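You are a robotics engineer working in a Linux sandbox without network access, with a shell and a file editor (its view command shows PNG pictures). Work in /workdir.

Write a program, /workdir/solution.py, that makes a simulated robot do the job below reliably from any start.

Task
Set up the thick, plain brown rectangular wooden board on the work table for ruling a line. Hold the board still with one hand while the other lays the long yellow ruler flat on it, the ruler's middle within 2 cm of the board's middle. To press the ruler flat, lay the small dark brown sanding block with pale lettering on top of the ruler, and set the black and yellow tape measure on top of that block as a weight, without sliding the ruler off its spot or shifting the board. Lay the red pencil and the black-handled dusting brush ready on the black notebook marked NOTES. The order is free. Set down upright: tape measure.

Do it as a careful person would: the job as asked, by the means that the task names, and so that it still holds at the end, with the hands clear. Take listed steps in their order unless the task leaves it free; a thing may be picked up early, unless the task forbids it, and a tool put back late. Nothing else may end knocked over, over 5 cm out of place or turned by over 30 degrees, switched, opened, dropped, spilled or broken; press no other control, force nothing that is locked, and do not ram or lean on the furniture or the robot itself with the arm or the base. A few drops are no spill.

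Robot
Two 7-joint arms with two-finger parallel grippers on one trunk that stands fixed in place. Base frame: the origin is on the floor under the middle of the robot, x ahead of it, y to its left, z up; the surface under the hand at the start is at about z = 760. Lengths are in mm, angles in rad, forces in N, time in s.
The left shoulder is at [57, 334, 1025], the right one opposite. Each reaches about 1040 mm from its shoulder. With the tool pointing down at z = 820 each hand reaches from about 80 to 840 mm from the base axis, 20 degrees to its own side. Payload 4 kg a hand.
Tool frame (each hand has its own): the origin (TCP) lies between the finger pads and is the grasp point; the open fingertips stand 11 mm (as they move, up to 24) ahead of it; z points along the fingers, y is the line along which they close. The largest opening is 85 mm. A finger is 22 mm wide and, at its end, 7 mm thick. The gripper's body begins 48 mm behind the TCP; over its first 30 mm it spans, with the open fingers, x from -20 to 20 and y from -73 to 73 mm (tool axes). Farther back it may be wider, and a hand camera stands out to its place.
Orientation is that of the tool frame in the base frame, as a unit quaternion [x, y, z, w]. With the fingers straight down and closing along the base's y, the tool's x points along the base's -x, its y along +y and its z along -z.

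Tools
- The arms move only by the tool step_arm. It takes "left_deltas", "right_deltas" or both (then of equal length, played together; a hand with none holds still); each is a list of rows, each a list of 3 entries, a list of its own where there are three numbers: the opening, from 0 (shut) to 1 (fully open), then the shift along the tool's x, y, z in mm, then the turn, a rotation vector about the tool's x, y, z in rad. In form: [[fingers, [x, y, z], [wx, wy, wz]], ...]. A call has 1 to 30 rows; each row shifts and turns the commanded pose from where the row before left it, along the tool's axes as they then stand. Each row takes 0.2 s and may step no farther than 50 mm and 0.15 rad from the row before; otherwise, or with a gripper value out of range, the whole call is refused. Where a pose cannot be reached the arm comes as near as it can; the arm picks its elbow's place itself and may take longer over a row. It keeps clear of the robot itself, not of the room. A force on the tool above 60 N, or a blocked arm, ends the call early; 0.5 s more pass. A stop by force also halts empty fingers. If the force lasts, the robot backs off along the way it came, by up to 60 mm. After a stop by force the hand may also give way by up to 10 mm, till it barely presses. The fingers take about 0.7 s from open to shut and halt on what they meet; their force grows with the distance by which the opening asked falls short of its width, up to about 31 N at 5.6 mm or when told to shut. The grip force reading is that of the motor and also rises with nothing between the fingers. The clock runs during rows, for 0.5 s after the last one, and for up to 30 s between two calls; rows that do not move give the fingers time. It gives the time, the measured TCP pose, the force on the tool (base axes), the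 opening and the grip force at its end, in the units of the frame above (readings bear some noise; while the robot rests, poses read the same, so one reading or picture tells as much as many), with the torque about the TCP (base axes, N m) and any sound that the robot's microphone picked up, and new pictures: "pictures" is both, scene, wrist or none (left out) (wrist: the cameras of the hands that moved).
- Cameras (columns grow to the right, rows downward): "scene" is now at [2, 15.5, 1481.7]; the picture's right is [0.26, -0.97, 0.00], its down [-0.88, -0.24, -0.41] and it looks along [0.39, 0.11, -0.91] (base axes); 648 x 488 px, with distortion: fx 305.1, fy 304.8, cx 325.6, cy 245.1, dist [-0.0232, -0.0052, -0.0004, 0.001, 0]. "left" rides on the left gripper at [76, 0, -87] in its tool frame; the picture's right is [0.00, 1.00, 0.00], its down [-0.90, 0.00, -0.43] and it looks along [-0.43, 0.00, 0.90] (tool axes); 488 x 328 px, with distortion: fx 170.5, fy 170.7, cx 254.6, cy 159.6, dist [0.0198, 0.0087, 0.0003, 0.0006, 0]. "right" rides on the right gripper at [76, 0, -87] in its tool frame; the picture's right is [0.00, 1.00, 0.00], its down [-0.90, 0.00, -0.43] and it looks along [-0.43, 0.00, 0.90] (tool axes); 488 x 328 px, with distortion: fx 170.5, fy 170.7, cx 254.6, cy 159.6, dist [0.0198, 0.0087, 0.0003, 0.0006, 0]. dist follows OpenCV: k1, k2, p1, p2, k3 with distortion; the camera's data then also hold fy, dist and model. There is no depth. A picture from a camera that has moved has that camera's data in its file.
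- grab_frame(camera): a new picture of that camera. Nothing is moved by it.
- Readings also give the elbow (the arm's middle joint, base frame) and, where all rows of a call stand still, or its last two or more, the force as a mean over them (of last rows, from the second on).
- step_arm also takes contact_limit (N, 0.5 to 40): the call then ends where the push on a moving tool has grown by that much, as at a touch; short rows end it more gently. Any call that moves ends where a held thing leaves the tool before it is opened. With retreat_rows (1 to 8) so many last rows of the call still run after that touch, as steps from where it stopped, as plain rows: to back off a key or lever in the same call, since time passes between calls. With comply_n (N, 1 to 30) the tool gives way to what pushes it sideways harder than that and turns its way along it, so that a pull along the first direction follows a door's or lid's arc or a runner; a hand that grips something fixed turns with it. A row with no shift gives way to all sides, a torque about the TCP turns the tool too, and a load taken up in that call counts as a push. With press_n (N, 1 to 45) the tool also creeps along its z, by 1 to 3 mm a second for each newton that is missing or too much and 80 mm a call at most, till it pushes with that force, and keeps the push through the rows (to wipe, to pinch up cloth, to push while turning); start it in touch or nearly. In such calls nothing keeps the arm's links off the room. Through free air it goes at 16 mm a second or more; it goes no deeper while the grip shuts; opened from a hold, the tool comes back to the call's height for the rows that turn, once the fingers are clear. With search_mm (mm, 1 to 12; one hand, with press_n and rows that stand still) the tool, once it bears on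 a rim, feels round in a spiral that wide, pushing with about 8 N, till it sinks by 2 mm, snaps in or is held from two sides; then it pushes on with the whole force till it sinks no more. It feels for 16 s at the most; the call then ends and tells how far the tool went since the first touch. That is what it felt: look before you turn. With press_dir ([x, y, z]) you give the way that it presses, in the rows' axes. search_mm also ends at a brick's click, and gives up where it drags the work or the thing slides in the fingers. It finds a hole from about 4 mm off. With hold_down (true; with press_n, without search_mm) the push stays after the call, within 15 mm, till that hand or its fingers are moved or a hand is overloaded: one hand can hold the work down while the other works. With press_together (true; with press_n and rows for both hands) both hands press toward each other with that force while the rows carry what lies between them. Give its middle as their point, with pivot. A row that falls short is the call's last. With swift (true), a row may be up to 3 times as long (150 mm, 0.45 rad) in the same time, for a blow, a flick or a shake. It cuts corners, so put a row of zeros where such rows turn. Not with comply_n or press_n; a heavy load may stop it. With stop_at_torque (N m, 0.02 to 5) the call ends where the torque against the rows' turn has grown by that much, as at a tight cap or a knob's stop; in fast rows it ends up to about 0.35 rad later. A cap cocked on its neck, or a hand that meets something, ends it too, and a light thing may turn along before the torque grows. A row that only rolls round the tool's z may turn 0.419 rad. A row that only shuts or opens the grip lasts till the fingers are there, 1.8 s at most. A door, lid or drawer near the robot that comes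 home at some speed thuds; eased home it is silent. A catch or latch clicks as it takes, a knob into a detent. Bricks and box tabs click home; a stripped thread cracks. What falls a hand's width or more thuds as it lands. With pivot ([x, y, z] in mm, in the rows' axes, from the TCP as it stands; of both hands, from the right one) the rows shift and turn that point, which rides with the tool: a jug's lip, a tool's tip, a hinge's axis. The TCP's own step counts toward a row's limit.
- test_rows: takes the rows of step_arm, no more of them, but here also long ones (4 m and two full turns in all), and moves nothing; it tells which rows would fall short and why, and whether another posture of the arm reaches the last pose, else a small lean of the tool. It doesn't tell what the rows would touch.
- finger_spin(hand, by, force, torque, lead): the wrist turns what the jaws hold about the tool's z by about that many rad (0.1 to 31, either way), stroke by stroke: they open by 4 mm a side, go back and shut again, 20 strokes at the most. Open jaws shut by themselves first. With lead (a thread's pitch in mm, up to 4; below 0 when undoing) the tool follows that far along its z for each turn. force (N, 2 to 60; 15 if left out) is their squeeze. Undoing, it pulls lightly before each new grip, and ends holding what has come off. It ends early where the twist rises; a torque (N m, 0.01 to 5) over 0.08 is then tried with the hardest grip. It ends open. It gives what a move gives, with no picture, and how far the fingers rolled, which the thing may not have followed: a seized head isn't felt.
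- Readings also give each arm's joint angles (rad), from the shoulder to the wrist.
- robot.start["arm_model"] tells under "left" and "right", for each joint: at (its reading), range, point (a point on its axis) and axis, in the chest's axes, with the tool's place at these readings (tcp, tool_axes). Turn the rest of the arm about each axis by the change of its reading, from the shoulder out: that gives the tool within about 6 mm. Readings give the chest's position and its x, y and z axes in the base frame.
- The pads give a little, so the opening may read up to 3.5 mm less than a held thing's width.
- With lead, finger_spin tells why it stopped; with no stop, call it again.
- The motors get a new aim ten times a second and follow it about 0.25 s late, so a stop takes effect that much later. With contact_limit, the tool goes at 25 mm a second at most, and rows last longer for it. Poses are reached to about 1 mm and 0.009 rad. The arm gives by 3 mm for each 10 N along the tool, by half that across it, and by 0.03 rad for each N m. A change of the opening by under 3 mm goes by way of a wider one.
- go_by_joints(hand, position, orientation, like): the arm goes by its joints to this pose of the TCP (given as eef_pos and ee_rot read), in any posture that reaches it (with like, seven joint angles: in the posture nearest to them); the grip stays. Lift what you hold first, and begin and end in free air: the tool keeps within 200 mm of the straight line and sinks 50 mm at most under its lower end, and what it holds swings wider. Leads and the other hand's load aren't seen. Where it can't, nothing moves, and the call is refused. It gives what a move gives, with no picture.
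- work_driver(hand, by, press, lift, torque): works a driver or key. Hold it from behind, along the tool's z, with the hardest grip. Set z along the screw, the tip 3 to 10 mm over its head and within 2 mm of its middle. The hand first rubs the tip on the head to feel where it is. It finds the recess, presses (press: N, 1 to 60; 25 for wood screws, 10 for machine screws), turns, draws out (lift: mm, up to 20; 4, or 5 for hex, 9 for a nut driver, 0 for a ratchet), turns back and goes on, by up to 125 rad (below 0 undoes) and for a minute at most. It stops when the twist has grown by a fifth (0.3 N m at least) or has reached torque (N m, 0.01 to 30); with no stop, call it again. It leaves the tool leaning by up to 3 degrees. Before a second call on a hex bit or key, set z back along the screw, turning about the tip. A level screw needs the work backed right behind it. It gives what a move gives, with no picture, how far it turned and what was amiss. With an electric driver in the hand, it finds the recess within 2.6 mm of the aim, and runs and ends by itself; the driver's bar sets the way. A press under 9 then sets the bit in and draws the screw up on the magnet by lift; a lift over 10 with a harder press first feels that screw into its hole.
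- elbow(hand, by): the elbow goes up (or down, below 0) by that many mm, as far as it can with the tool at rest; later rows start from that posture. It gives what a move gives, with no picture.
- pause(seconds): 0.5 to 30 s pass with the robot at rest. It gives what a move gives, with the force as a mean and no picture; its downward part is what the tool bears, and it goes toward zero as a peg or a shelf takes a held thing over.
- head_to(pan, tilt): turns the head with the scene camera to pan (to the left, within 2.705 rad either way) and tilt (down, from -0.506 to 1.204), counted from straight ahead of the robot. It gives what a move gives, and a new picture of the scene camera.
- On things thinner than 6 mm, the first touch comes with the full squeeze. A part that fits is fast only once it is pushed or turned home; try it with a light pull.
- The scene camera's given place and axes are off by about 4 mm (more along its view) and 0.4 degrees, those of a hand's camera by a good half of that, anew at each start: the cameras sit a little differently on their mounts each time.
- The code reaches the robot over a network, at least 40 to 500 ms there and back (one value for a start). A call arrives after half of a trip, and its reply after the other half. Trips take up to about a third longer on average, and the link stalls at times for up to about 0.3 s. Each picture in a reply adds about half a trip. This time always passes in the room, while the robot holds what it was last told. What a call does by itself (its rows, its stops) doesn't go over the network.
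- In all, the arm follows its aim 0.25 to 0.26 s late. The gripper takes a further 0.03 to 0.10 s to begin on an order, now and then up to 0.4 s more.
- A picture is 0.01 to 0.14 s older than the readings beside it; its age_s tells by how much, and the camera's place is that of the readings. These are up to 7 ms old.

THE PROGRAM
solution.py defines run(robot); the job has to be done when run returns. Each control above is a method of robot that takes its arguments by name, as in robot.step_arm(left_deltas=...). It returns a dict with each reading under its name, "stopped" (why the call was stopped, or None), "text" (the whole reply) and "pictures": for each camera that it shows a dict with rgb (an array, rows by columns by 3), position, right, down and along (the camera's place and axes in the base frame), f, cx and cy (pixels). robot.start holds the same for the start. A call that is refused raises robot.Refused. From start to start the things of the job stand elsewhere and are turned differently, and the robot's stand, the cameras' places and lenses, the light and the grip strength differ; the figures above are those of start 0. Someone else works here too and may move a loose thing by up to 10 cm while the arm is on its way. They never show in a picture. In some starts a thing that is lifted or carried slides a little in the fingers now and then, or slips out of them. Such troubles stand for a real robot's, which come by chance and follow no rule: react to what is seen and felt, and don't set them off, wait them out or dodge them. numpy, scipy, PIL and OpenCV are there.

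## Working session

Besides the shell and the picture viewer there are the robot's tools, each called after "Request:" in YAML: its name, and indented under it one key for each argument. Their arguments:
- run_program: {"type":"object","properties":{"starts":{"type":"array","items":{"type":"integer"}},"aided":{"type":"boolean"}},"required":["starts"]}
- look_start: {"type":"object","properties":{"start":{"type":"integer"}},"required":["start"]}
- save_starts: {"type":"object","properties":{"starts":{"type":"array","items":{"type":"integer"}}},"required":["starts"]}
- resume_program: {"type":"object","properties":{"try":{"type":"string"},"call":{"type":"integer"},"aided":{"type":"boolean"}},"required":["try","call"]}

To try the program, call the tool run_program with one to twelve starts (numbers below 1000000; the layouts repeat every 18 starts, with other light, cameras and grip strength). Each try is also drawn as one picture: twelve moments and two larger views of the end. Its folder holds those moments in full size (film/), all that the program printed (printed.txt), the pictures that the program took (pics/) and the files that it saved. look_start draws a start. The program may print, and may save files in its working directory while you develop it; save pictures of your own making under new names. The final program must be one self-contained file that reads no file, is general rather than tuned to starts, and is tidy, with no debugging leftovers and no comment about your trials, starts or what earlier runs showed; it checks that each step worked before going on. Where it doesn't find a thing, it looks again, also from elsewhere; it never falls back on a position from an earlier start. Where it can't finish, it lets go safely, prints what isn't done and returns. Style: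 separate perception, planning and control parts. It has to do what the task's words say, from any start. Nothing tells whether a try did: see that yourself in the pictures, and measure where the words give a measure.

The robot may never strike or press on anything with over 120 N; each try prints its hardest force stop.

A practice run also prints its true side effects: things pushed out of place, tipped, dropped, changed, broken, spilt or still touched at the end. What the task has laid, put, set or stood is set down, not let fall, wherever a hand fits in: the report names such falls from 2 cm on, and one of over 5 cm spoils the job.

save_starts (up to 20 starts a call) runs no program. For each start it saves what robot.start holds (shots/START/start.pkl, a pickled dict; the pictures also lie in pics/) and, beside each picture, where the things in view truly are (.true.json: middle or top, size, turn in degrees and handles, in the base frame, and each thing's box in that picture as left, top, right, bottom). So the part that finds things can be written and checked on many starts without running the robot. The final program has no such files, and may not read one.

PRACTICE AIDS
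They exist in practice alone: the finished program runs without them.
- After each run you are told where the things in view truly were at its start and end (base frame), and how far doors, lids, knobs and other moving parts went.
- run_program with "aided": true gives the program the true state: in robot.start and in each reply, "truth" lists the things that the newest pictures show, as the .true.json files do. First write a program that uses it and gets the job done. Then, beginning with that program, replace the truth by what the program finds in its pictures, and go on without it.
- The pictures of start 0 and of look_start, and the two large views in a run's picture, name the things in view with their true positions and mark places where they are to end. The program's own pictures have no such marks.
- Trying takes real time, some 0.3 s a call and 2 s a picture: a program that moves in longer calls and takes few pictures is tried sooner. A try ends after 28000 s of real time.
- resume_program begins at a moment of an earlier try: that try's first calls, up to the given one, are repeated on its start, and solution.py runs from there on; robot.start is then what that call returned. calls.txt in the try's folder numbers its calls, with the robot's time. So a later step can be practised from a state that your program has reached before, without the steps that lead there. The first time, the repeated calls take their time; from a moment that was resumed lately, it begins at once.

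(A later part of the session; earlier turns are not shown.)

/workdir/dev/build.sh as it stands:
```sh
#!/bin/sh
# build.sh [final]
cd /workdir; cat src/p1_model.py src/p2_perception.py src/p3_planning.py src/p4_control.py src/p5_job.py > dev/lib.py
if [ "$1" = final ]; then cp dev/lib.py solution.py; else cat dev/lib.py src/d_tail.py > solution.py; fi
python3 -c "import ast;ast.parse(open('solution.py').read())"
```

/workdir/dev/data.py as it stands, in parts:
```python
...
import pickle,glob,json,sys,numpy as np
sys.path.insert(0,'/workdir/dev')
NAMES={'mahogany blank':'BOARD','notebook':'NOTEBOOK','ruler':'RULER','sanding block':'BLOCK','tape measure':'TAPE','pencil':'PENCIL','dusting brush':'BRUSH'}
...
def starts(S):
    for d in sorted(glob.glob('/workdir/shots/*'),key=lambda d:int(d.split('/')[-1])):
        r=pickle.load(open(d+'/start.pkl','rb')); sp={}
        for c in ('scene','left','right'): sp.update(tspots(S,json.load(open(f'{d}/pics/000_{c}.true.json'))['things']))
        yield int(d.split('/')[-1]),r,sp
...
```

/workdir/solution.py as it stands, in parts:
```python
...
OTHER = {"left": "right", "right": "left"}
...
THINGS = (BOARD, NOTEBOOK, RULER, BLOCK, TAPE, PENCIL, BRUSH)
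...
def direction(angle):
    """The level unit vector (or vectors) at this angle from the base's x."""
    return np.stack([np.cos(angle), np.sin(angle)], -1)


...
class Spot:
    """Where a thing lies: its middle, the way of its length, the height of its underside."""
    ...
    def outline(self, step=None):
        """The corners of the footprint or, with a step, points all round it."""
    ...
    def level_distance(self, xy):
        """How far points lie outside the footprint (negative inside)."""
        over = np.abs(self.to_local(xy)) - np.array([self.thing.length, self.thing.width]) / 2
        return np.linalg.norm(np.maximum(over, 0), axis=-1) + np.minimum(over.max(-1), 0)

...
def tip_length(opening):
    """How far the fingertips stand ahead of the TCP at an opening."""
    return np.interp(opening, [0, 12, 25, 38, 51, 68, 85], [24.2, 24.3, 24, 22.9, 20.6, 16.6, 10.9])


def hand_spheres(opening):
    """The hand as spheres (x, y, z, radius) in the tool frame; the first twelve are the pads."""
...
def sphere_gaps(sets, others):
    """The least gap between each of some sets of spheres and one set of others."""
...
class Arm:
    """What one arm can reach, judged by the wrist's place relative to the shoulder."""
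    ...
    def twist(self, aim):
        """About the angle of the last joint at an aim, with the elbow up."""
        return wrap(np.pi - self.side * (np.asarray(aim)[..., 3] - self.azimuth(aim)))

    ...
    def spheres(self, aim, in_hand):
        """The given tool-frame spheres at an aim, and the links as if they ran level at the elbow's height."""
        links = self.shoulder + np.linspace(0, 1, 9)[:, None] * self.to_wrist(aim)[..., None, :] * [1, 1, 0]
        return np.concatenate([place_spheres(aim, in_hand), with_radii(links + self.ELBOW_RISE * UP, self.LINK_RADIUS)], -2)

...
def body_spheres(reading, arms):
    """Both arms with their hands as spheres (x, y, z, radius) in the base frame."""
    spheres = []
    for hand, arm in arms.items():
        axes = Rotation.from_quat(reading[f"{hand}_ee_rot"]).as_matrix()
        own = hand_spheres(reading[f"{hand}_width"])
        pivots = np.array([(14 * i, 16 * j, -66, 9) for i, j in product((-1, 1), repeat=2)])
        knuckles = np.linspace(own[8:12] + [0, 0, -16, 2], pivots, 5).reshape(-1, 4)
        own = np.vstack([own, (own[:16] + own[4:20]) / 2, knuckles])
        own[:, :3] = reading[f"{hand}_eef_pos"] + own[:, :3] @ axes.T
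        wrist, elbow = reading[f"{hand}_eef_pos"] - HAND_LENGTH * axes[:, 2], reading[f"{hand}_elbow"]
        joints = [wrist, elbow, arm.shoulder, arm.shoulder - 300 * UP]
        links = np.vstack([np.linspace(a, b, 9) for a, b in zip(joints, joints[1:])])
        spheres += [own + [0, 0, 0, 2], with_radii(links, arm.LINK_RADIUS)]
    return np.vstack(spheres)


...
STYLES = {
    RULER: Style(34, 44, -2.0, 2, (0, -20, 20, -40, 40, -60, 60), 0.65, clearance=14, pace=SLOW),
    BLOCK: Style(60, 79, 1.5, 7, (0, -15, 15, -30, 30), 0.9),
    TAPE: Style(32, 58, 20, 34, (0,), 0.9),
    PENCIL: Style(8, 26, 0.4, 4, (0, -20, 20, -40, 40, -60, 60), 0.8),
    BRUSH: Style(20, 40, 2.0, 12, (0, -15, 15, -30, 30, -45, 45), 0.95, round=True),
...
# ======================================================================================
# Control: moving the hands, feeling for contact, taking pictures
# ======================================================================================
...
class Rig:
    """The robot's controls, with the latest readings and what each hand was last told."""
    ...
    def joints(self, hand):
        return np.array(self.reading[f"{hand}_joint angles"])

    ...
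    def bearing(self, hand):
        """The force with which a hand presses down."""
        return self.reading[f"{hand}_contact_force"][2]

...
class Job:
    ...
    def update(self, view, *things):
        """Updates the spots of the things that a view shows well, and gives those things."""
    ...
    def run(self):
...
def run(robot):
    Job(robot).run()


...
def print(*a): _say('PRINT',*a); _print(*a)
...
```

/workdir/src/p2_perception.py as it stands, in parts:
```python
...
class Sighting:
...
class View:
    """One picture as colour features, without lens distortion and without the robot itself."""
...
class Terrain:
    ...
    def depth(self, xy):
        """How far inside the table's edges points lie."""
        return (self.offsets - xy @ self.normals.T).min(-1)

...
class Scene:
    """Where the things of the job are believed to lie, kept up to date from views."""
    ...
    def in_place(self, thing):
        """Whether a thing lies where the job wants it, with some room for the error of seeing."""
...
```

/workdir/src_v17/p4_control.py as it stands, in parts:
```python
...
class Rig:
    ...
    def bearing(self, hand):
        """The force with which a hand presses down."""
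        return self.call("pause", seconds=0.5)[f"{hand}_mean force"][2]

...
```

Request:
run_program:
  starts: [3,4,7,10,11,12]
  aided: true

```text
start 3: the program crashed; ended at 60 s after 23 calls; force stops 0; side effects: none; picture: runs/018_start3/film.png
truly, at the start (base frame, mm): ruler middle [276.0, 382.0, 761.0], turned -90.0 degrees; mahogany blank middle [283.0, 84.0, 775.0], turned 1.0 degrees; sanding block middle [785.0, -330.0, 766.0], turned -86.0 degrees; tape measure middle [212.0, 235.0, 793.0], turned 170.0 degrees; pencil middle [275.0, -40.0, 764.0], turned 174.0 degrees; notebook middle [330.0, -205.0, 766.0], turned -77.0 degrees; dusting brush middle [647.0, 107.0, 771.0], turned -15.0 degrees; oil spray button middle [661.0, -200.0, 877.0], slid to -0.0 (shut 0.0, open 5.0); fretboard oil bottle middle [661.0, -200.0, 813.0], turned 175.0 degrees; microfibre cloth middle [591.0, -144.0, 778.0], its own corners [[521.0, -85.0, 793.0], [537.0, -217.0, 763.0], [679.0, -158.0, 777.0], [642.0, -93.0, 786.0]], 43% lying open; parts box lid middle [710.0, -188.0, 783.0], turned -84.0 degrees; small parts box middle [710.0, -188.0, 770.0], turned -84.0 degrees; wax block middle [738.0, -215.0, 770.0], turned -90.0 degrees; long hex key middle [635.0, 283.0, 766.0], turned -67.0 degrees; wrench case lid middle [620.0, 307.0, 765.0], turned to 180.0 degrees (shut 0.0, open 180.0); file case lid middle [621.0, -12.0, 763.0], turned to 180.0 degrees (shut 0.0, open 180.0)
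truly, at the end (base frame, mm): ruler middle [276.0, 382.0, 761.0], turned -90.0 degrees; mahogany blank middle [283.0, 84.0, 775.0], turned 1.0 degrees; sanding block middle [785.0, -330.0, 766.0], turned -86.0 degrees; tape measure middle [212.0, 235.0, 793.0], turned 170.0 degrees; pencil middle [341.0, -227.0, 777.0], turned -166.0 degrees; notebook middle [330.0, -205.0, 766.0], turned -77.0 degrees; dusting brush middle [647.0, 107.0, 771.0], turned -15.0 degrees; microfibre cloth middle [591.0, -144.0, 778.0], its own corners [[521.0, -85.0, 793.0], [537.0, -217.0, 763.0], [679.0, -158.0, 777.0], [642.0, -93.0, 786.0]], 43% lying open; oil spray button middle [661.0, -200.0, 877.0], slid to -0.0 (shut 0.0, open 5.0); fretboard oil bottle middle [661.0, -200.0, 813.0], turned 175.0 degrees; file case lid middle [621.0, -12.0, 763.0], turned to 180.0 degrees (shut 0.0, open 180.0); parts box lid middle [710.0, -188.0, 783.0], turned -84.0 degrees; small parts box middle [710.0, -188.0, 770.0], turned -84.0 degrees; wax block middle [738.0, -215.0, 770.0], turned -90.0 degrees; nut file middle [664.0, -17.0, 766.0], turned -89.0 degrees; file case middle [679.0, -12.0, 766.0], turned -90.0 degrees
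truly, parts that move: oil spray button slides from 0 (shut) to 5 (open) mm: -0 at the start, -0 to -0 on the way, -0 at the end; wrench case lid turns from 0 (shut) to 180 (open) degrees: 180 at the start, 180 to 180 on the way, 180 at the end; file case lid turns from 0 (shut) to 180 (open) degrees: 180 at the start, 180 to 180 on the way, 180 at the end; sanitiser lid turns from 0 (shut) to 100 (open) degrees: -0 at the start, -0 to -0 on the way, -0 at the end; winder chuck turns from 0 (shut) to 360 (open) degrees: -0 at the start, -0 to -0 on the way, -0 at the end
Traceback (most recent call last):
  File "solution.py", line 1732, in run
    try: job.run()
         ~~~~~~~^^
  File "solution.py", line 1661, in run
    self.work()
    ~~~~~~~~~^^
  File "solution.py", line 1647, in work
    while step := self.next_step():
                  ~~~~~~~~~~~~~~^^
  File "solution.py", line 1639, in next_step
    if ready and not self.scene.in_place(thing):
                     ~~~~~~~~~~~~~~~~~~~^^^^^^^
  File "solution.py", line 747, in in_place
    leeway = 4 * bool(self.scene.riders(thing))
                      ^^^^^^^^^^
AttributeError: 'Scene' object has no attribute 'scene'

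start 4: the program crashed; ended at 55 s after 22 calls; force stops 0; side effects: none; picture: runs/018_start4/film.png
truly, at the start (base frame, mm): ruler middle [289.0, 564.0, 761.0], turned -90.0 degrees; mahogany blank middle [269.0, 179.0, 775.0], turned 7.0 degrees; sanding block middle [785.0, -280.0, 766.0], turned -86.0 degrees; tape measure middle [395.0, 425.0, 793.0], turned -5.0 degrees; pencil middle [381.0, -37.0, 764.0], turned 94.0 degrees; notebook middle [258.0, -150.0, 766.0], turned 13.0 degrees; dusting brush middle [647.0, 157.0, 771.0], turned -15.0 degrees; oil spray button middle [661.0, -150.0, 877.0], slid to -0.0 (shut 0.0, open 5.0); microfibre cloth middle [591.0, -94.0, 778.0], its own corners [[521.0, -35.0, 793.0], [537.0, -167.0, 763.0], [679.0, -108.0, 777.0], [642.0, -43.0, 786.0]], 43% lying open; fretboard oil bottle middle [661.0, -150.0, 813.0], turned 175.0 degrees; winder chuck middle [604.0, 546.0, 785.0], turned to -0.0 degrees (shut 0.0, open 360.0); tuner power button middle [539.0, 943.0, 795.0], slid to -0.0 (shut 0.0, open 2.0); grey table runner middle [587.0, 520.0, 761.0], turned -93.0 degrees; bench tuner middle [510.0, 975.0, 777.0], turned -82.0 degrees; string winder middle [676.0, 590.0, 784.0], turned 78.0 degrees; sanitiser lid middle [603.0, 474.0, 781.0], turned to -0.0 degrees (shut 0.0, open 100.0)
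truly, at the end (base frame, mm): ruler middle [289.0, 564.0, 761.0], turned -90.0 degrees; mahogany blank middle [269.0, 179.0, 775.0], turned 7.0 degrees; tape measure middle [395.0, 425.0, 793.0], turned -5.0 degrees; pencil middle [232.0, -156.0, 777.0], turned 103.0 degrees; notebook middle [258.0, -150.0, 766.0], turned 13.0 degrees; dusting brush middle [647.0, 157.0, 771.0], turned -15.0 degrees; microfibre cloth middle [591.0, -94.0, 778.0], its own corners [[521.0, -35.0, 793.0], [537.0, -167.0, 763.0], [679.0, -108.0, 777.0], [642.0, -43.0, 786.0]], 43% lying open
truly, parts that move: oil spray button slides from 0 (shut) to 5 (open) mm: -0 at the start, -0 to -0 on the way, -0 at the end; winder chuck turns from 0 (shut) to 360 (open) degrees: -0 at the start, -0 to -0 on the way, -0 at the end; tuner power button slides from 0 (shut) to 2 (open) mm: -0 at the start, -0 to -0 on the way, -0 at the end; sanitiser lid turns from 0 (shut) to 100 (open) degrees: -0 at the start, -0 to -0 on the way, -0 at the end; file case lid turns from 0 (shut) to 180 (open) degrees: 180 at the start, 180 to 180 on the way, 180 at the end
Traceback (most recent call last):
  File "solution.py", line 1732, in run
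    try: job.run()
         ~~~~~~~^^
  File "solution.py", line 1661, in run
    self.work()
    ~~~~~~~~~^^
  File "solution.py", line 1647, in work
    while step := self.next_step():
                  ~~~~~~~~~~~~~~^^
  File "solution.py", line 1639, in next_step
    if ready and not self.scene.in_place(thing):
                     ~~~~~~~~~~~~~~~~~~~^^^^^^^
  File "solution.py", line 747, in in_place
    leeway = 4 * bool(self.scene.riders(thing))
                      ^^^^^^^^^^
AttributeError: 'Scene' object has no attribute 'scene'

start 7: the program crashed; ended at 56 s after 23 calls; force stops 0; side effects: none; picture: runs/018_start7/film.png
truly, at the start (base frame, mm): ruler middle [283.0, 403.0, 761.0], turned -90.0 degrees; mahogany blank middle [330.0, 80.0, 775.0], turned -90.0 degrees; sanding block middle [785.0, -330.0, 766.0], turned -86.0 degrees; tape measure middle [389.0, 353.0, 793.0], turned -156.0 degrees; pencil middle [224.0, -57.0, 764.0], turned 98.0 degrees; notebook middle [370.0, -192.0, 766.0], turned 88.0 degrees; dusting brush middle [647.0, 107.0, 771.0], turned -15.0 degrees; oil spray button middle [661.0, -200.0, 877.0], slid to -0.0 (shut 0.0, open 5.0); microfibre cloth middle [591.0, -144.0, 778.0], its own corners [[521.0, -85.0, 793.0], [537.0, -217.0, 763.0], [679.0, -158.0, 777.0], [642.0, -93.0, 786.0]], 43% lying open; fretboard oil bottle middle [661.0, -200.0, 813.0], turned 175.0 degrees; parts box lid middle [710.0, -188.0, 783.0], turned -84.0 degrees; small parts box middle [710.0, -188.0, 770.0], turned -84.0 degrees; long hex key middle [635.0, 283.0, 766.0], turned -67.0 degrees; wrench case lid middle [620.0, 307.0, 765.0], turned to 180.0 degrees (shut 0.0, open 180.0); guitar pick middle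 [619.0, 314.0, 764.0], turned -85.0 degrees; long hex bit middle [675.0, 280.0, 783.0], turned -90.0 degrees
truly, at the end (base frame, mm): ruler middle [283.0, 403.0, 761.0], turned -90.0 degrees; mahogany blank middle [330.0, 80.0, 775.0], turned -90.0 degrees; tape measure middle [389.0, 353.0, 793.0], turned -156.0 degrees; pencil middle [377.0, -166.0, 777.0], turned 178.0 degrees; notebook middle [370.0, -192.0, 766.0], turned 88.0 degrees; dusting brush middle [647.0, 107.0, 771.0], turned -15.0 degrees; microfibre cloth middle [591.0, -144.0, 778.0], its own corners [[521.0, -85.0, 793.0], [537.0, -217.0, 763.0], [679.0, -158.0, 777.0], [642.0, -93.0, 786.0]], 43% lying open; fretboard oil bottle middle [661.0, -200.0, 813.0], turned 175.0 degrees; file case lid middle [621.0, -12.0, 763.0], turned to 180.0 degrees (shut 0.0, open 180.0); parts box lid middle [710.0, -188.0, 783.0], turned -84.0 degrees; small parts box middle [710.0, -188.0, 770.0], turned -84.0 degrees; nut file middle [664.0, -17.0, 766.0], turned -89.0 degrees; file case middle [679.0, -12.0, 766.0], turned -90.0 degrees; nut file middle [679.0, -15.0, 766.0], turned -90.0 degrees; nut file middle [694.0, -13.0, 766.0], turned -91.0 degrees; gauge wallet middle [730.0, -72.0, 761.0], turned -90.0 degrees
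truly, parts that move: oil spray button slides from 0 (shut) to 5 (open) mm: -0 at the start, -0 to -0 on the way, -0 at the end; wrench case lid turns from 0 (shut) to 180 (open) degrees: 180 at the start, 180 to 180 on the way, 180 at the end; file case lid turns from 0 (shut) to 180 (open) degrees: 180 at the start, 180 to 180 on the way, 180 at the end; winder chuck turns from 0 (shut) to 360 (open) degrees: -0 at the start, -0 to -0 on the way, -0 at the end
Traceback (most recent call last):
  File "solution.py", line 1732, in run
    try: job.run()
         ~~~~~~~^^
  File "solution.py", line 1661, in run
    self.work()
    ~~~~~~~~~^^
  File "solution.py", line 1647, in work
    while step := self.next_step():
                  ~~~~~~~~~~~~~~^^
  File "solution.py", line 1639, in next_step
    if ready and not self.scene.in_place(thing):
                     ~~~~~~~~~~~~~~~~~~~^^^^^^^
  File "solution.py", line 747, in in_place
    leeway = 4 * bool(self.scene.riders(thing))
                      ^^^^^^^^^^
AttributeError: 'Scene' object has no attribute 'scene'

start 10: the program crashed; ended at 77 s after 37 calls; force stops 0; side effects: none; picture: runs/018_start10/film.png
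truly, at the start (base frame, mm): ruler middle [309.0, 332.0, 761.0], turned -90.0 degrees; mahogany blank middle [385.0, 44.0, 775.0], turned 81.0 degrees; sanding block middle [885.0, -430.0, 766.0], turned -86.0 degrees; tape measure middle [439.0, 317.0, 793.0], turned -107.0 degrees; pencil middle [299.0, -206.0, 764.0], turned -94.0 degrees; notebook middle [490.0, -216.0, 766.0], turned 33.0 degrees; dusting brush middle [747.0, 7.0, 771.0], turned -15.0 degrees; oil spray button middle [760.0, -300.0, 877.0], slid to -0.0 (shut 0.0, open 5.0); microfibre cloth middle [691.0, -244.0, 778.0], its own corners [[621.0, -185.0, 793.0], [637.0, -317.0, 763.0], [778.0, -259.0, 777.0], [742.0, -193.0, 786.0]], 43% lying open; fretboard oil bottle middle [760.0, -300.0, 813.0], turned 175.0 degrees; parts box lid middle [810.0, -288.0, 783.0], turned -84.0 degrees; small parts box middle [810.0, -288.0, 770.0], turned -84.0 degrees; wax block middle [838.0, -315.0, 770.0], turned -90.0 degrees; file case lid middle [721.0, -112.0, 763.0], turned to 180.0 degrees (shut 0.0, open 180.0); wrench case lid middle [720.0, 207.0, 765.0], turned to 180.0 degrees (shut 0.0, open 180.0); guitar pick middle [719.0, 213.0, 764.0], turned -85.0 degrees
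truly, at the end (base frame, mm): ruler middle [309.0, 332.0, 761.0], turned -90.0 degrees; mahogany blank middle [385.0, 44.0, 775.0], turned 81.0 degrees; tape measure middle [439.0, 317.0, 793.0], turned -107.0 degrees; pencil middle [469.0, -229.0, 777.0], turned -58.0 degrees; notebook middle [490.0, -216.0, 766.0], turned 33.0 degrees; dusting brush middle [747.0, 7.0, 771.0], turned -15.0 degrees; microfibre cloth middle [691.0, -244.0, 778.0], its own corners [[621.0, -185.0, 793.0], [637.0, -317.0, 763.0], [778.0, -259.0, 777.0], [742.0, -193.0, 786.0]], 43% lying open; oil spray button middle [760.0, -300.0, 877.0], slid to -0.0 (shut 0.0, open 5.0); fretboard oil bottle middle [760.0, -300.0, 813.0], turned 175.0 degrees; file case lid middle [721.0, -112.0, 763.0], turned to 180.0 degrees (shut 0.0, open 180.0); nut file middle [764.0, -117.0, 766.0], turned -89.0 degrees; file case middle [779.0, -112.0, 766.0], turned -90.0 degrees; parts box lid middle [810.0, -288.0, 783.0], turned -84.0 degrees; nut file middle [779.0, -115.0, 766.0], turned -90.0 degrees; small parts box middle [810.0, -288.0, 770.0], turned -84.0 degrees; nut file middle [794.0, -113.0, 766.0], turned -91.0 degrees
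truly, parts that move: oil spray button slides from 0 (shut) to 5 (open) mm: -0 at the start, -0 to -0 on the way, -0 at the end; file case lid turns from 0 (shut) to 180 (open) degrees: 180 at the start, 180 to 180 on the way, 180 at the end; wrench case lid turns from 0 (shut) to 180 (open) degrees: 180 at the start, 180 to 180 on the way, 180 at the end
Setback: the fingers did not close on the pencil.
Traceback (most recent call last):
  File "solution.py", line 1732, in run
    try: job.run()
         ~~~~~~~^^
  File "solution.py", line 1661, in run
    self.work()
    ~~~~~~~~~^^
  File "solution.py", line 1647, in work
    while step := self.next_step():
                  ~~~~~~~~~~~~~~^^
  File "solution.py", line 1639, in next_step
    if ready and not self.scene.in_place(thing):
                     ~~~~~~~~~~~~~~~~~~~^^^^^^^
  File "solution.py", line 747, in in_place
    leeway = 4 * bool(self.scene.riders(thing))
                      ^^^^^^^^^^
AttributeError: 'Scene' object has no attribute 'scene'

start 11: the program crashed; ended at 57 s after 22 calls; force stops 0; side effects: none; picture: runs/018_start11/film.png
truly, at the start (base frame, mm): ruler middle [427.0, 482.0, 761.0], turned -90.0 degrees; mahogany blank middle [309.0, 38.0, 775.0], turned -1.0 degrees; sanding block middle [785.0, -380.0, 766.0], turned -86.0 degrees; tape measure middle [369.0, 193.0, 793.0], turned 30.0 degrees; pencil middle [217.0, -165.0, 764.0], turned 94.0 degrees; notebook middle [370.0, -250.0, 766.0], turned -164.0 degrees; dusting brush middle [647.0, 57.0, 771.0], turned -15.0 degrees; oil spray button middle [660.0, -250.0, 877.0], slid to -0.0 (shut 0.0, open 5.0); fretboard oil bottle middle [660.0, -250.0, 813.0], turned 175.0 degrees; microfibre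 cloth middle [591.0, -194.0, 778.0], its own corners [[521.0, -135.0, 793.0], [537.0, -267.0, 763.0], [678.0, -209.0, 777.0], [642.0, -143.0, 786.0]], 43% lying open; parts box lid middle [710.0, -238.0, 783.0], turned -84.0 degrees; long hex key middle [635.0, 233.0, 766.0], turned -67.0 degrees; small parts box middle [710.0, -238.0, 770.0], turned -84.0 degrees; long hex bit middle [675.0, 230.0, 783.0], turned -90.0 degrees; long hex bit middle [683.0, 230.0, 783.0], turned -90.0 degrees; wrench case lid middle [620.0, 257.0, 765.0], turned to 180.0 degrees (shut 0.0, open 180.0)
truly, at the end (base frame, mm): ruler middle [427.0, 482.0, 761.0], turned -90.0 degrees; mahogany blank middle [309.0, 38.0, 775.0], turned -1.0 degrees; sanding block middle [785.0, -380.0, 766.0], turned -86.0 degrees; tape measure middle [369.0, 193.0, 793.0], turned 30.0 degrees; pencil middle [343.0, -261.0, 777.0], turned 107.0 degrees; notebook middle [370.0, -250.0, 766.0], turned -164.0 degrees; dusting brush middle [647.0, 57.0, 771.0], turned -15.0 degrees; microfibre cloth middle [591.0, -194.0, 778.0], its own corners [[521.0, -135.0, 793.0], [537.0, -267.0, 763.0], [678.0, -209.0, 777.0], [642.0, -143.0, 786.0]], 43% lying open; fretboard oil bottle middle [660.0, -250.0, 813.0], turned 175.0 degrees; file case lid middle [621.0, -62.0, 763.0], turned to 180.0 degrees (shut 0.0, open 180.0); parts box lid middle [710.0, -238.0, 783.0], turned -84.0 degrees; small parts box middle [710.0, -238.0, 770.0], turned -84.0 degrees; nut file middle [664.0, -67.0, 766.0], turned -89.0 degrees; file case middle [679.0, -62.0, 766.0], turned -90.0 degrees; nut file middle [679.0, -65.0, 766.0], turned -90.0 degrees
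truly, parts that move: oil spray button slides from 0 (shut) to 5 (open) mm: -0 at the start, -0 to -0 on the way, -0 at the end; wrench case lid turns from 0 (shut) to 180 (open) degrees: 180 at the start, 180 to 180 on the way, 180 at the end; winder chuck turns from 0 (shut) to 360 (open) degrees: -0 at the start, -0 to -0 on the way, -0 at the end; sanitiser lid turns from 0 (shut) to 100 (open) degrees: -0 at the start, -0 to -0 on the way, -0 at the end; file case lid turns from 0 (shut) to 180 (open) degrees: 180 at the start, 180 to 180 on the way, 180 at the end
Traceback (most recent call last):
  File "solution.py", line 1732, in run
    try: job.run()
         ~~~~~~~^^
  File "solution.py", line 1661, in run
    self.work()
    ~~~~~~~~~^^
  File "solution.py", line 1647, in work
    while step := self.next_step():
                  ~~~~~~~~~~~~~~^^
  File "solution.py", line 1639, in next_step
    if ready and not self.scene.in_place(thing):
                     ~~~~~~~~~~~~~~~~~~~^^^^^^^
  File "solution.py", line 747, in in_place
    leeway = 4 * bool(self.scene.riders(thing))
                      ^^^^^^^^^^
AttributeError: 'Scene' object has no attribute 'scene'

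start 12: the program crashed; ended at 61 s after 23 calls; force stops 0; side effects: none; picture: runs/018_start12/film.png
truly, at the start (base frame, mm): ruler middle [297.0, 269.0, 761.0], turned -90.0 degrees; mahogany blank middle [416.0, 136.0, 775.0], turned 78.0 degrees; sanding block middle [885.0, -330.0, 766.0], turned -86.0 degrees; tape measure middle [361.0, 355.0, 793.0], turned -68.0 degrees; pencil middle [296.0, -44.0, 764.0], turned -102.0 degrees; notebook middle [466.0, -194.0, 766.0], turned -111.0 degrees; dusting brush middle [747.0, 107.0, 771.0], turned -15.0 degrees; microfibre cloth middle [691.0, -144.0, 778.0], its own corners [[621.0, -85.0, 793.0], [637.0, -217.0, 763.0], [779.0, -158.0, 777.0], [742.0, -93.0, 786.0]], 43% lying open; oil spray button middle [761.0, -200.0, 877.0], slid to -0.0 (shut 0.0, open 5.0); fretboard oil bottle middle [761.0, -200.0, 813.0], turned 175.0 degrees; file case lid middle [721.0, -12.0, 763.0], turned to 180.0 degrees (shut 0.0, open 180.0); parts box lid middle [810.0, -188.0, 783.0], turned -84.0 degrees; small parts box middle [810.0, -188.0, 770.0], turned -84.0 degrees; nut file middle [764.0, -17.0, 766.0], turned -89.0 degrees; file case middle [779.0, -12.0, 766.0], turned -90.0 degrees; nut file middle [779.0, -15.0, 766.0], turned -90.0 degrees
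truly, at the end (base frame, mm): ruler middle [297.0, 269.0, 761.0], turned -90.0 degrees; mahogany blank middle [416.0, 136.0, 775.0], turned 78.0 degrees; tape measure middle [361.0, 355.0, 793.0], turned -68.0 degrees; pencil middle [465.0, -169.0, 777.0], turned -21.0 degrees; notebook middle [466.0, -194.0, 766.0], turned -111.0 degrees; dusting brush middle [747.0, 107.0, 771.0], turned -15.0 degrees; microfibre cloth middle [691.0, -144.0, 778.0], its own corners [[621.0, -85.0, 793.0], [637.0, -217.0, 763.0], [779.0, -158.0, 777.0], [742.0, -93.0, 786.0]], 43% lying open; oil spray button middle [761.0, -200.0, 877.0], slid to -0.0 (shut 0.0, open 5.0); fretboard oil bottle middle [761.0, -200.0, 813.0], turned 175.0 degrees; file case lid middle [721.0, -12.0, 763.0], turned to 180.0 degrees (shut 0.0, open 180.0); parts box lid middle [810.0, -188.0, 783.0], turned -84.0 degrees; small parts box middle [810.0, -188.0, 770.0], turned -84.0 degrees; nut file middle [764.0, -17.0, 766.0], turned -89.0 degrees; file case middle [779.0, -12.0, 766.0], turned -90.0 degrees; nut file middle [779.0, -15.0, 766.0], turned -90.0 degrees; nut file middle [794.0, -13.0, 766.0], turned -91.0 degrees
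truly, parts that move: oil spray button slides from 0 (shut) to 5 (open) mm: -0 at the start, -0 to -0 on the way, -0 at the end; file case lid turns from 0 (shut) to 180 (open) degrees: 180 at the start, 180 to 180 on the way, 180 at the end
Traceback (most recent call last):
  File "solution.py", line 1732, in run
    try: job.run()
         ~~~~~~~^^
  File "solution.py", line 1661, in run
    self.work()
    ~~~~~~~~~^^
  File "solution.py", line 1647, in work
    while step := self.next_step():
                  ~~~~~~~~~~~~~~^^
  File "solution.py", line 1639, in next_step
    if ready and not self.scene.in_place(thing):
                     ~~~~~~~~~~~~~~~~~~~^^^^^^^
  File "solution.py", line 747, in in_place
    leeway = 4 * bool(self.scene.riders(thing))
                      ^^^^^^^^^^
AttributeError: 'Scene' object has no attribute 'scene'
```

```bash
cd /workdir; sed -i 's/leeway = 4 \* bool(self.scene.riders(thing))/leeway = 4 * bool(self.riders(thing))/' src/p2_perception.py; cat > dev/mock.py <<'E'
"""mock.py trouble starts...: the job's logic on a crude kinematic stand-in with perfect sight."""
import sys,types,time; sys.path[:0]=['/workdir/dev']
import numpy as np
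from dataclasses import replace
from scipy.spatial.transform import Rotation as R
from data import starts
S=types.ModuleType('S'); sys.modules['S']=S; exec(compile(open('/workdir/solution.py').read(),'solution.py','exec'),S.__dict__)
trouble=float(sys.argv[1])
class Mock:
    class Refused(Exception): pass
    def __init__(m,r,sp,seed):
        m.start=r; m.r=dict(r); m.sp=dict(sp); m.held=None; m.rng=np.random.default_rng(seed); m.arms={h:S.Arm(h,r) for h in S.HANDS}; m.mingap=1e9
        m.p={h:np.array(r[h+'_eef_pos'],float) for h in S.HANDS}; m.R={h:R.from_quat(r[h+'_ee_rot']).as_matrix() for h in S.HANDS}; m.w={h:85. for h in S.HANDS}; m.f={h:0 for h in S.HANDS}
    def aim(m,h):
        a,b,c=R.from_matrix(m.R[h]*[-1,1,-1]).as_euler('ZXY'); return np.array([*m.p[h],a,-c,b])
    def reply(m,stopped=None,dt=0.5):
        m.r['clock']+=dt
        for h in S.HANDS:
            j=np.zeros(7); j[6]=m.arms[h].twist(m.aim(h))
            m.r.update({h+'_eef_pos':m.p[h].copy(),h+'_ee_rot':R.from_matrix(m.R[h]).as_quat(),h+'_width':m.w[h],h+'_joint angles':j,h+'_contact_force':[0,0,m.f[h]],h+'_mean force':[0,0,m.f[h]]})
        return {**m.r,'stopped':stopped,'text':''}
    def level(m,xy,but=()): return max([760]+[s.top for t,s in m.sp.items() if t not in but and s.level_distance(xy)<0])
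    def drop(m):
        t=m.held[1]; s=m.sp[t]; m.sp[t]=replace(s,base=m.level(s.xy,[t])); m.held=None
        if s.base-m.sp[t].base>10: print('   [fell',t.name,round(s.base-m.sp[t].base),']')
    def step_arm(m,contact_limit=None,press_n=None,**k):
        h='left' if 'left_deltas' in k else 'right'; rows=k[h+'_deltas']; assert 1<=len(rows)<=30; m.f[h]=press_n or 0
        for g,d,w in rows:
            assert np.linalg.norm(d)<=50 and np.linalg.norm(w)<=0.15,(d,w)
            m.p[h]+=m.R[h]@d; m.R[h]=m.R[h]@R.from_rotvec(w).as_matrix(); o=S.OTHER[h]
            m.mingap=min(m.mingap,S.sphere_gaps(m.arms[h].spheres(m.aim(h),S.hand_spheres(m.w[h])),m.arms[o].spheres(m.aim(o),S.hand_spheres(m.w[o]))))
            tip=m.p[h]+S.tip_length(m.w[h])*m.R[h][:,2]; low=tip[2]-11*abs(m.R[h][2,0])-(m.w[h]/2+7)*abs(m.R[h][2,1])
            if m.held and m.held[0]==h:
                _,t,off,turn=m.held; c=m.p[h]+m.R[h]@off; m.sp[t]=S.Spot(t,c[:2],m.aim(h)[3]+turn,c[2])
                if g>0: m.drop(); m.w[h]=85*g
                elif m.rng.random()<trouble*0.02 and c[2]>765: m.drop(); m.w[h]=0; return m.reply('left the tool')
                elif contact_limit and d[2]>0 and c[2]<m.level(c[:2],[t]): m.p[h][2]+=m.level(c[:2],[t])-c[2]; return m.reply('touch')
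                continue
            near=[t for t,s in m.sp.items() if t in S.STYLES and s.level_distance(tip[:2])<3 and s.base-6<low<s.top-1]
            if g==0 and m.w[h]>0 and near:
                t=near[-1]; s=m.sp[t]; m.held=(h,t,m.R[h].T@([*s.xy,s.base]-m.p[h]),s.yaw-m.aim(h)[3]); m.w[h]=S.STYLES[t].width; continue
            m.w[h]=85*g; ground=max(m.level(tip[:2]+e*(m.w[h]/2+3)*m.R[h][:2,1]) for e in (-1,1))
            if contact_limit and low<ground: m.p[h][2]+=ground-low; return m.reply('touch')
        if not m.held and m.rng.random()<trouble*0.03:
            t=S.THINGS[m.rng.integers(7)]; s=m.sp[t]; n=replace(s,xy=s.xy+S.direction(m.rng.uniform(0,7))*m.rng.uniform(45,100))
            if s.base==760 and m.job.terrain and m.job.terrain.depth(n.outline()).min()>10 and t is not S.BLOCK and t is not S.BRUSH and all(o.level_distance(np.vstack([q.outline(step=8) for q in (s,n)])).min()>8 and s.level_distance(o.xy)>0 for u,o in m.sp.items() if u is not t): m.sp[t]=n; print('   [moved',t.name,']')
        return m.reply(dt=0.2*len(rows)+0.7)
    def test_rows(m,**k): return {}
    def pause(m,seconds): return m.reply()
    def head_to(m,**k): return m.reply()
    def go_by_joints(m,**k): return m.reply()
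    def grab_frame(m,camera): return {**m.reply(),'pictures':{camera:m.start['pictures'][camera]}}
for n,r,sp in starts(S):
    if str(n) not in sys.argv[2:]: continue
    m=Mock(r,sp,n); v=S.View(r['pictures']['scene'],S.body_spheres(r,m.arms))
    if not hasattr(S,'T0'): S.T0=S.Terrain
    T=S.T0(v,sp.values()); T.doubtful&=(T.cells-sp[S.BOARD].xy)@-T.normals[T.offsets.argmin()]>200; T.solid[~T.doubtful&(T.depth(T.cells)>0)]=0; T.clear_up=lambda *a:None
    S.Terrain=lambda *a:T; S.Rig.view=lambda s,c:v
    S.Scene.nearby=lambda s,v,t,held=():S.Sighting(m.sp[t],0.9,1) if np.linalg.norm(m.sp[t].xy-s.spots[t].xy)<150 else S.Sighting(s.spots[t],0.3,1)
    S.Scene.anywhere=lambda s,v,t:S.Sighting(m.sp[t],0.9,1)
    t0=time.process_time(); m.job=job=S.Job(m)
    if hasattr(S,'_ST'): S._ST['job']=job; S._TXT.clear()
    job.run(); sc=S.Scene(); sc.spots=m.sp
    print(n,'OK' if all(sc.in_place(t) for t in S.GOES_ON) else 'FAILED',f"clock {m.r['clock']:.0f} cpu {time.process_time()-t0:.0f} least gap {m.mingap:.0f}",flush=True)
E
dev/build.sh; (python3 dev/mock.py 0 0 1 2 3 4 5 6 7 8 > /tmp/a.txt 2>&1 & python3 dev/mock.py 0 9 10 11 12 13 14 15 16 17 > /tmp/b.txt 2>&1; wait); cat /tmp/a.txt /tmp/b.txt | grep -v Done | tail -40
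```

```text
0 OK clock 150 cpu 5 least gap 57
1 OK clock 157 cpu 5 least gap 44
2 OK clock 184 cpu 10 least gap 58
3 OK clock 184 cpu 10 least gap 46
4 OK clock 185 cpu 9 least gap 49
5 OK clock 186 cpu 10 least gap 47
6 OK clock 188 cpu 10 least gap 47
7 OK clock 160 cpu 6 least gap 55
8 OK clock 179 cpu 7 least gap 59
9 OK clock 190 cpu 10 least gap 39
10 OK clock 160 cpu 5 least gap 35
11 OK clock 175 cpu 11 least gap 34
12 OK clock 174 cpu 10 least gap 38
13 OK clock 165 cpu 6 least gap 47
14 OK clock 179 cpu 8 least gap 58
15 OK clock 158 cpu 5 least gap 40
16 OK clock 174 cpu 10 least gap 55
17 OK clock 187 cpu 9 least gap 31
```

Request:
run_program:
  starts: [3,4,10,11]
  aided: true

```text
start 3: the program ran to its end; ended at 287 s after 121 calls; force stops 0; side effects: none; picture: runs/019_start3/film.png
truly, at the start (base frame, mm): ruler middle [276.0, 382.0, 761.0], turned -90.0 degrees; mahogany blank middle [283.0, 84.0, 775.0], turned 1.0 degrees; sanding block middle [785.0, -330.0, 766.0], turned -86.0 degrees; tape measure middle [212.0, 235.0, 793.0], turned 170.0 degrees; pencil middle [275.0, -40.0, 764.0], turned 174.0 degrees; notebook middle [330.0, -205.0, 766.0], turned -77.0 degrees; dusting brush middle [647.0, 107.0, 771.0], turned -15.0 degrees; oil spray button middle [661.0, -200.0, 877.0], slid to -0.0 (shut 0.0, open 5.0); fretboard oil bottle middle [661.0, -200.0, 813.0], turned 175.0 degrees; microfibre cloth middle [591.0, -144.0, 778.0], its own corners [[521.0, -85.0, 793.0], [537.0, -217.0, 763.0], [679.0, -158.0, 777.0], [642.0, -93.0, 786.0]], 43% lying open; parts box lid middle [710.0, -188.0, 783.0], turned -84.0 degrees; small parts box middle [710.0, -188.0, 770.0], turned -84.0 degrees; wax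 block middle [738.0, -215.0, 770.0], turned -90.0 degrees; long hex key middle [635.0, 283.0, 766.0], turned -67.0 degrees; wrench case lid middle [620.0, 307.0, 765.0], turned to 180.0 degrees (shut 0.0, open 180.0); file case lid middle [621.0, -12.0, 763.0], turned to 180.0 degrees (shut 0.0, open 180.0)
truly, at the end (base frame, mm): ruler middle [287.0, 86.0, 791.0], turned -178.0 degrees; mahogany blank middle [283.0, 84.0, 775.0], turned 1.0 degrees; sanding block middle [286.0, 88.0, 799.0], turned -88.0 degrees; tape measure middle [293.0, 93.0, 839.0], turned -178.0 degrees; pencil middle [341.0, -226.0, 777.0], turned -167.0 degrees; notebook middle [330.0, -205.0, 766.0], turned -77.0 degrees; dusting brush middle [332.0, -176.0, 784.0], turned 13.0 degrees; bench tuner middle [510.0, 925.0, 777.0], turned -82.0 degrees
truly, parts that move: oil spray button slides from 0 (shut) to 5 (open) mm: -0 at the start, -0 to -0 on the way, -0 at the end; wrench case lid turns from 0 (shut) to 180 (open) degrees: 180 at the start, 180 to 180 on the way, 180 at the end; file case lid turns from 0 (shut) to 180 (open) degrees: 180 at the start, 180 to 180 on the way, 180 at the end; sanitiser lid turns from 0 (shut) to 100 (open) degrees: -0 at the start, -0 to -0 on the way, -0 at the end; winder chuck turns from 0 (shut) to 360 (open) degrees: -0 at the start, -0 to -0 on the way, -0 at the end; winder trigger slides from 0 (shut) to 4 (open) mm: -0 at the start, -0 to -0 on the way, -0 at the end; sanitiser start button slides from 0 (shut) to 1 (open) mm: -0 at the start, -0 to -0 on the way, -0 at the end; sixth tuning peg turns from 0 (shut) to 360 (open) degrees: 0 at the start, 0 to 0 on the way, 0 at the end
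Done.

start 4: the program ran to its end; ended at 283 s after 129 calls; force stops 0; side effects: none; picture: runs/019_start4/film.png
truly, at the start (base frame, mm): ruler middle [289.0, 564.0, 761.0], turned -90.0 degrees; mahogany blank middle [269.0, 179.0, 775.0], turned 7.0 degrees; sanding block middle [785.0, -280.0, 766.0], turned -86.0 degrees; tape measure middle [395.0, 425.0, 793.0], turned -5.0 degrees; pencil middle [381.0, -37.0, 764.0], turned 94.0 degrees; notebook middle [258.0, -150.0, 766.0], turned 13.0 degrees; dusting brush middle [647.0, 157.0, 771.0], turned -15.0 degrees; oil spray button middle [661.0, -150.0, 877.0], slid to -0.0 (shut 0.0, open 5.0); microfibre cloth middle [591.0, -94.0, 778.0], its own corners [[521.0, -35.0, 793.0], [537.0, -167.0, 763.0], [679.0, -108.0, 777.0], [642.0, -43.0, 786.0]], 43% lying open; fretboard oil bottle middle [661.0, -150.0, 813.0], turned 175.0 degrees; winder chuck middle [604.0, 546.0, 785.0], turned to -0.0 degrees (shut 0.0, open 360.0); tuner power button middle [539.0, 943.0, 795.0], slid to -0.0 (shut 0.0, open 2.0); grey table runner middle [587.0, 520.0, 761.0], turned -93.0 degrees; bench tuner middle [510.0, 975.0, 777.0], turned -82.0 degrees; string winder middle [676.0, 590.0, 784.0], turned 78.0 degrees; sanitiser lid middle [603.0, 474.0, 781.0], turned to -0.0 degrees (shut 0.0, open 100.0)
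truly, at the end (base frame, mm): ruler middle [270.0, 181.0, 791.0], turned -173.0 degrees; mahogany blank middle [269.0, 179.0, 775.0], turned 7.0 degrees; sanding block middle [269.0, 183.0, 799.0], turned -83.0 degrees; tape measure middle [273.0, 182.0, 839.0], turned 7.0 degrees; pencil middle [233.0, -157.0, 777.0], turned 103.0 degrees; notebook middle [258.0, -150.0, 766.0], turned 13.0 degrees; dusting brush middle [289.0, -147.0, 784.0], turned -77.0 degrees; winder chuck middle [604.0, 546.0, 785.0], turned to -0.0 degrees (shut 0.0, open 360.0); grey table runner middle [587.0, 520.0, 761.0], turned -93.0 degrees
truly, parts that move: oil spray button slides from 0 (shut) to 5 (open) mm: -0 at the start, -0 to -0 on the way, -0 at the end; winder chuck turns from 0 (shut) to 360 (open) degrees: -0 at the start, -0 to -0 on the way, -0 at the end; tuner power button slides from 0 (shut) to 2 (open) mm: -0 at the start, -0 to -0 on the way, -0 at the end; sanitiser lid turns from 0 (shut) to 100 (open) degrees: -0 at the start, -0 to -0 on the way, -0 at the end; file case lid turns from 0 (shut) to 180 (open) degrees: 180 at the start, 180 to 180 on the way, 180 at the end; sanitiser start button slides from 0 (shut) to 1 (open) mm: -0 at the start, -0 to -0 on the way, -0 at the end; wrench case lid turns from 0 (shut) to 180 (open) degrees: 180 at the start, 180 to 180 on the way, 180 at the end; winder trigger slides from 0 (shut) to 4 (open) mm: -0 at the start, -0 to -0 on the way, -0 at the end
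Setback: the pencil has moved.
Done.

start 10: the program ran to its end; ended at 228 s after 104 calls; force stops 0; side effects: none; picture: runs/019_start10/film.png
truly, at the start (base frame, mm): ruler middle [309.0, 332.0, 761.0], turned -90.0 degrees; mahogany blank middle [385.0, 44.0, 775.0], turned 81.0 degrees; sanding block middle [885.0, -430.0, 766.0], turned -86.0 degrees; tape measure middle [439.0, 317.0, 793.0], turned -107.0 degrees; pencil middle [299.0, -206.0, 764.0], turned -94.0 degrees; notebook middle [490.0, -216.0, 766.0], turned 33.0 degrees; dusting brush middle [747.0, 7.0, 771.0], turned -15.0 degrees; oil spray button middle [760.0, -300.0, 877.0], slid to -0.0 (shut 0.0, open 5.0); microfibre cloth middle [691.0, -244.0, 778.0], its own corners [[621.0, -185.0, 793.0], [637.0, -317.0, 763.0], [778.0, -259.0, 777.0], [742.0, -193.0, 786.0]], 43% lying open; fretboard oil bottle middle [760.0, -300.0, 813.0], turned 175.0 degrees; parts box lid middle [810.0, -288.0, 783.0], turned -84.0 degrees; small parts box middle [810.0, -288.0, 770.0], turned -84.0 degrees; wax block middle [838.0, -315.0, 770.0], turned -90.0 degrees; file case lid middle [721.0, -112.0, 763.0], turned to 180.0 degrees (shut 0.0, open 180.0); wrench case lid middle [720.0, 207.0, 765.0], turned to 180.0 degrees (shut 0.0, open 180.0); guitar pick middle [719.0, 213.0, 764.0], turned -85.0 degrees
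truly, at the end (base frame, mm): ruler middle [385.0, 43.0, 791.0], turned -99.0 degrees; mahogany blank middle [385.0, 44.0, 775.0], turned 81.0 degrees; sanding block middle [385.0, 46.0, 799.0], turned -9.0 degrees; tape measure middle [384.0, 49.0, 839.0], turned -99.0 degrees; pencil middle [469.0, -230.0, 777.0], turned -57.0 degrees; notebook middle [490.0, -216.0, 766.0], turned 33.0 degrees; dusting brush middle [517.0, -204.0, 784.0], turned -57.0 degrees
truly, parts that move: oil spray button slides from 0 (shut) to 5 (open) mm: -0 at the start, -0 to -0 on the way, -0 at the end; file case lid turns from 0 (shut) to 180 (open) degrees: 180 at the start, 180 to 180 on the way, 180 at the end; wrench case lid turns from 0 (shut) to 180 (open) degrees: 180 at the start, 180 to 180 on the way, 180 at the end; sixth tuning peg turns from 0 (shut) to 360 (open) degrees: 0 at the start, 0 to 0 on the way, 0 at the end; fourth tuning peg turns from 0 (shut) to 360 (open) degrees: 0 at the start, 0 to 0 on the way, 0 at the end; fifth tuning peg turns from 0 (shut) to 360 (open) degrees: 0 at the start, 0 to 0 on the way, 0 at the end; third tuning peg turns from 0 (shut) to 360 (open) degrees: 0 at the start, 0 to 0 on the way, 0 at the end; sanitiser lid turns from 0 (shut) to 100 (open) degrees: -0 at the start, -0 to -0 on the way, -0 at the end
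Done.

start 11: the program ran to its end; ended at 239 s after 104 calls; force stops 0; side effects: none; picture: runs/019_start11/film.png
truly, at the start (base frame, mm): ruler middle [427.0, 482.0, 761.0], turned -90.0 degrees; mahogany blank middle [309.0, 38.0, 775.0], turned -1.0 degrees; sanding block middle [785.0, -380.0, 766.0], turned -86.0 degrees; tape measure middle [369.0, 193.0, 793.0], turned 30.0 degrees; pencil middle [217.0, -165.0, 764.0], turned 94.0 degrees; notebook middle [370.0, -250.0, 766.0], turned -164.0 degrees; dusting brush middle [647.0, 57.0, 771.0], turned -15.0 degrees; oil spray button middle [660.0, -250.0, 877.0], slid to -0.0 (shut 0.0, open 5.0); fretboard oil bottle middle [660.0, -250.0, 813.0], turned 175.0 degrees; microfibre cloth middle [591.0, -194.0, 778.0], its own corners [[521.0, -135.0, 793.0], [537.0, -267.0, 763.0], [678.0, -209.0, 777.0], [642.0, -143.0, 786.0]], 43% lying open; parts box lid middle [710.0, -238.0, 783.0], turned -84.0 degrees; long hex key middle [635.0, 233.0, 766.0], turned -67.0 degrees; small parts box middle [710.0, -238.0, 770.0], turned -84.0 degrees; long hex bit middle [675.0, 230.0, 783.0], turned -90.0 degrees; long hex bit middle [683.0, 230.0, 783.0], turned -90.0 degrees; wrench case lid middle [620.0, 257.0, 765.0], turned to 180.0 degrees (shut 0.0, open 180.0)
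truly, at the end (base frame, mm): ruler middle [311.0, 39.0, 791.0], turned 179.0 degrees; mahogany blank middle [309.0, 38.0, 775.0], turned -1.0 degrees; sanding block middle [307.0, 41.0, 799.0], turned -91.0 degrees; tape measure middle [303.0, 44.0, 839.0], turned 0.0 degrees; pencil middle [343.0, -261.0, 777.0], turned 107.0 degrees; notebook middle [370.0, -250.0, 766.0], turned -164.0 degrees; dusting brush middle [396.0, -245.0, 784.0], turned -73.0 degrees; bench tuner middle [510.0, 875.0, 777.0], turned -82.0 degrees
truly, parts that move: oil spray button slides from 0 (shut) to 5 (open) mm: -0 at the start, -0 to -0 on the way, -0 at the end; wrench case lid turns from 0 (shut) to 180 (open) degrees: 180 at the start, 180 to 180 on the way, 180 at the end; winder chuck turns from 0 (shut) to 360 (open) degrees: -0 at the start, -0 to -0 on the way, -0 at the end; sanitiser lid turns from 0 (shut) to 100 (open) degrees: -0 at the start, -0 to -0 on the way, -0 at the end; file case lid turns from 0 (shut) to 180 (open) degrees: 180 at the start, 180 to 180 on the way, 180 at the end; sanitiser start button slides from 0 (shut) to 1 (open) mm: -0 at the start, -0 to -0 on the way, -0 at the end; winder trigger slides from 0 (shut) to 4 (open) mm: -0 at the start, -0 to -0 on the way, -0 at the end; sixth tuning peg turns from 0 (shut) to 360 (open) degrees: 0 at the start, 0 to 0 on the way, 0 at the end
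Done.
```

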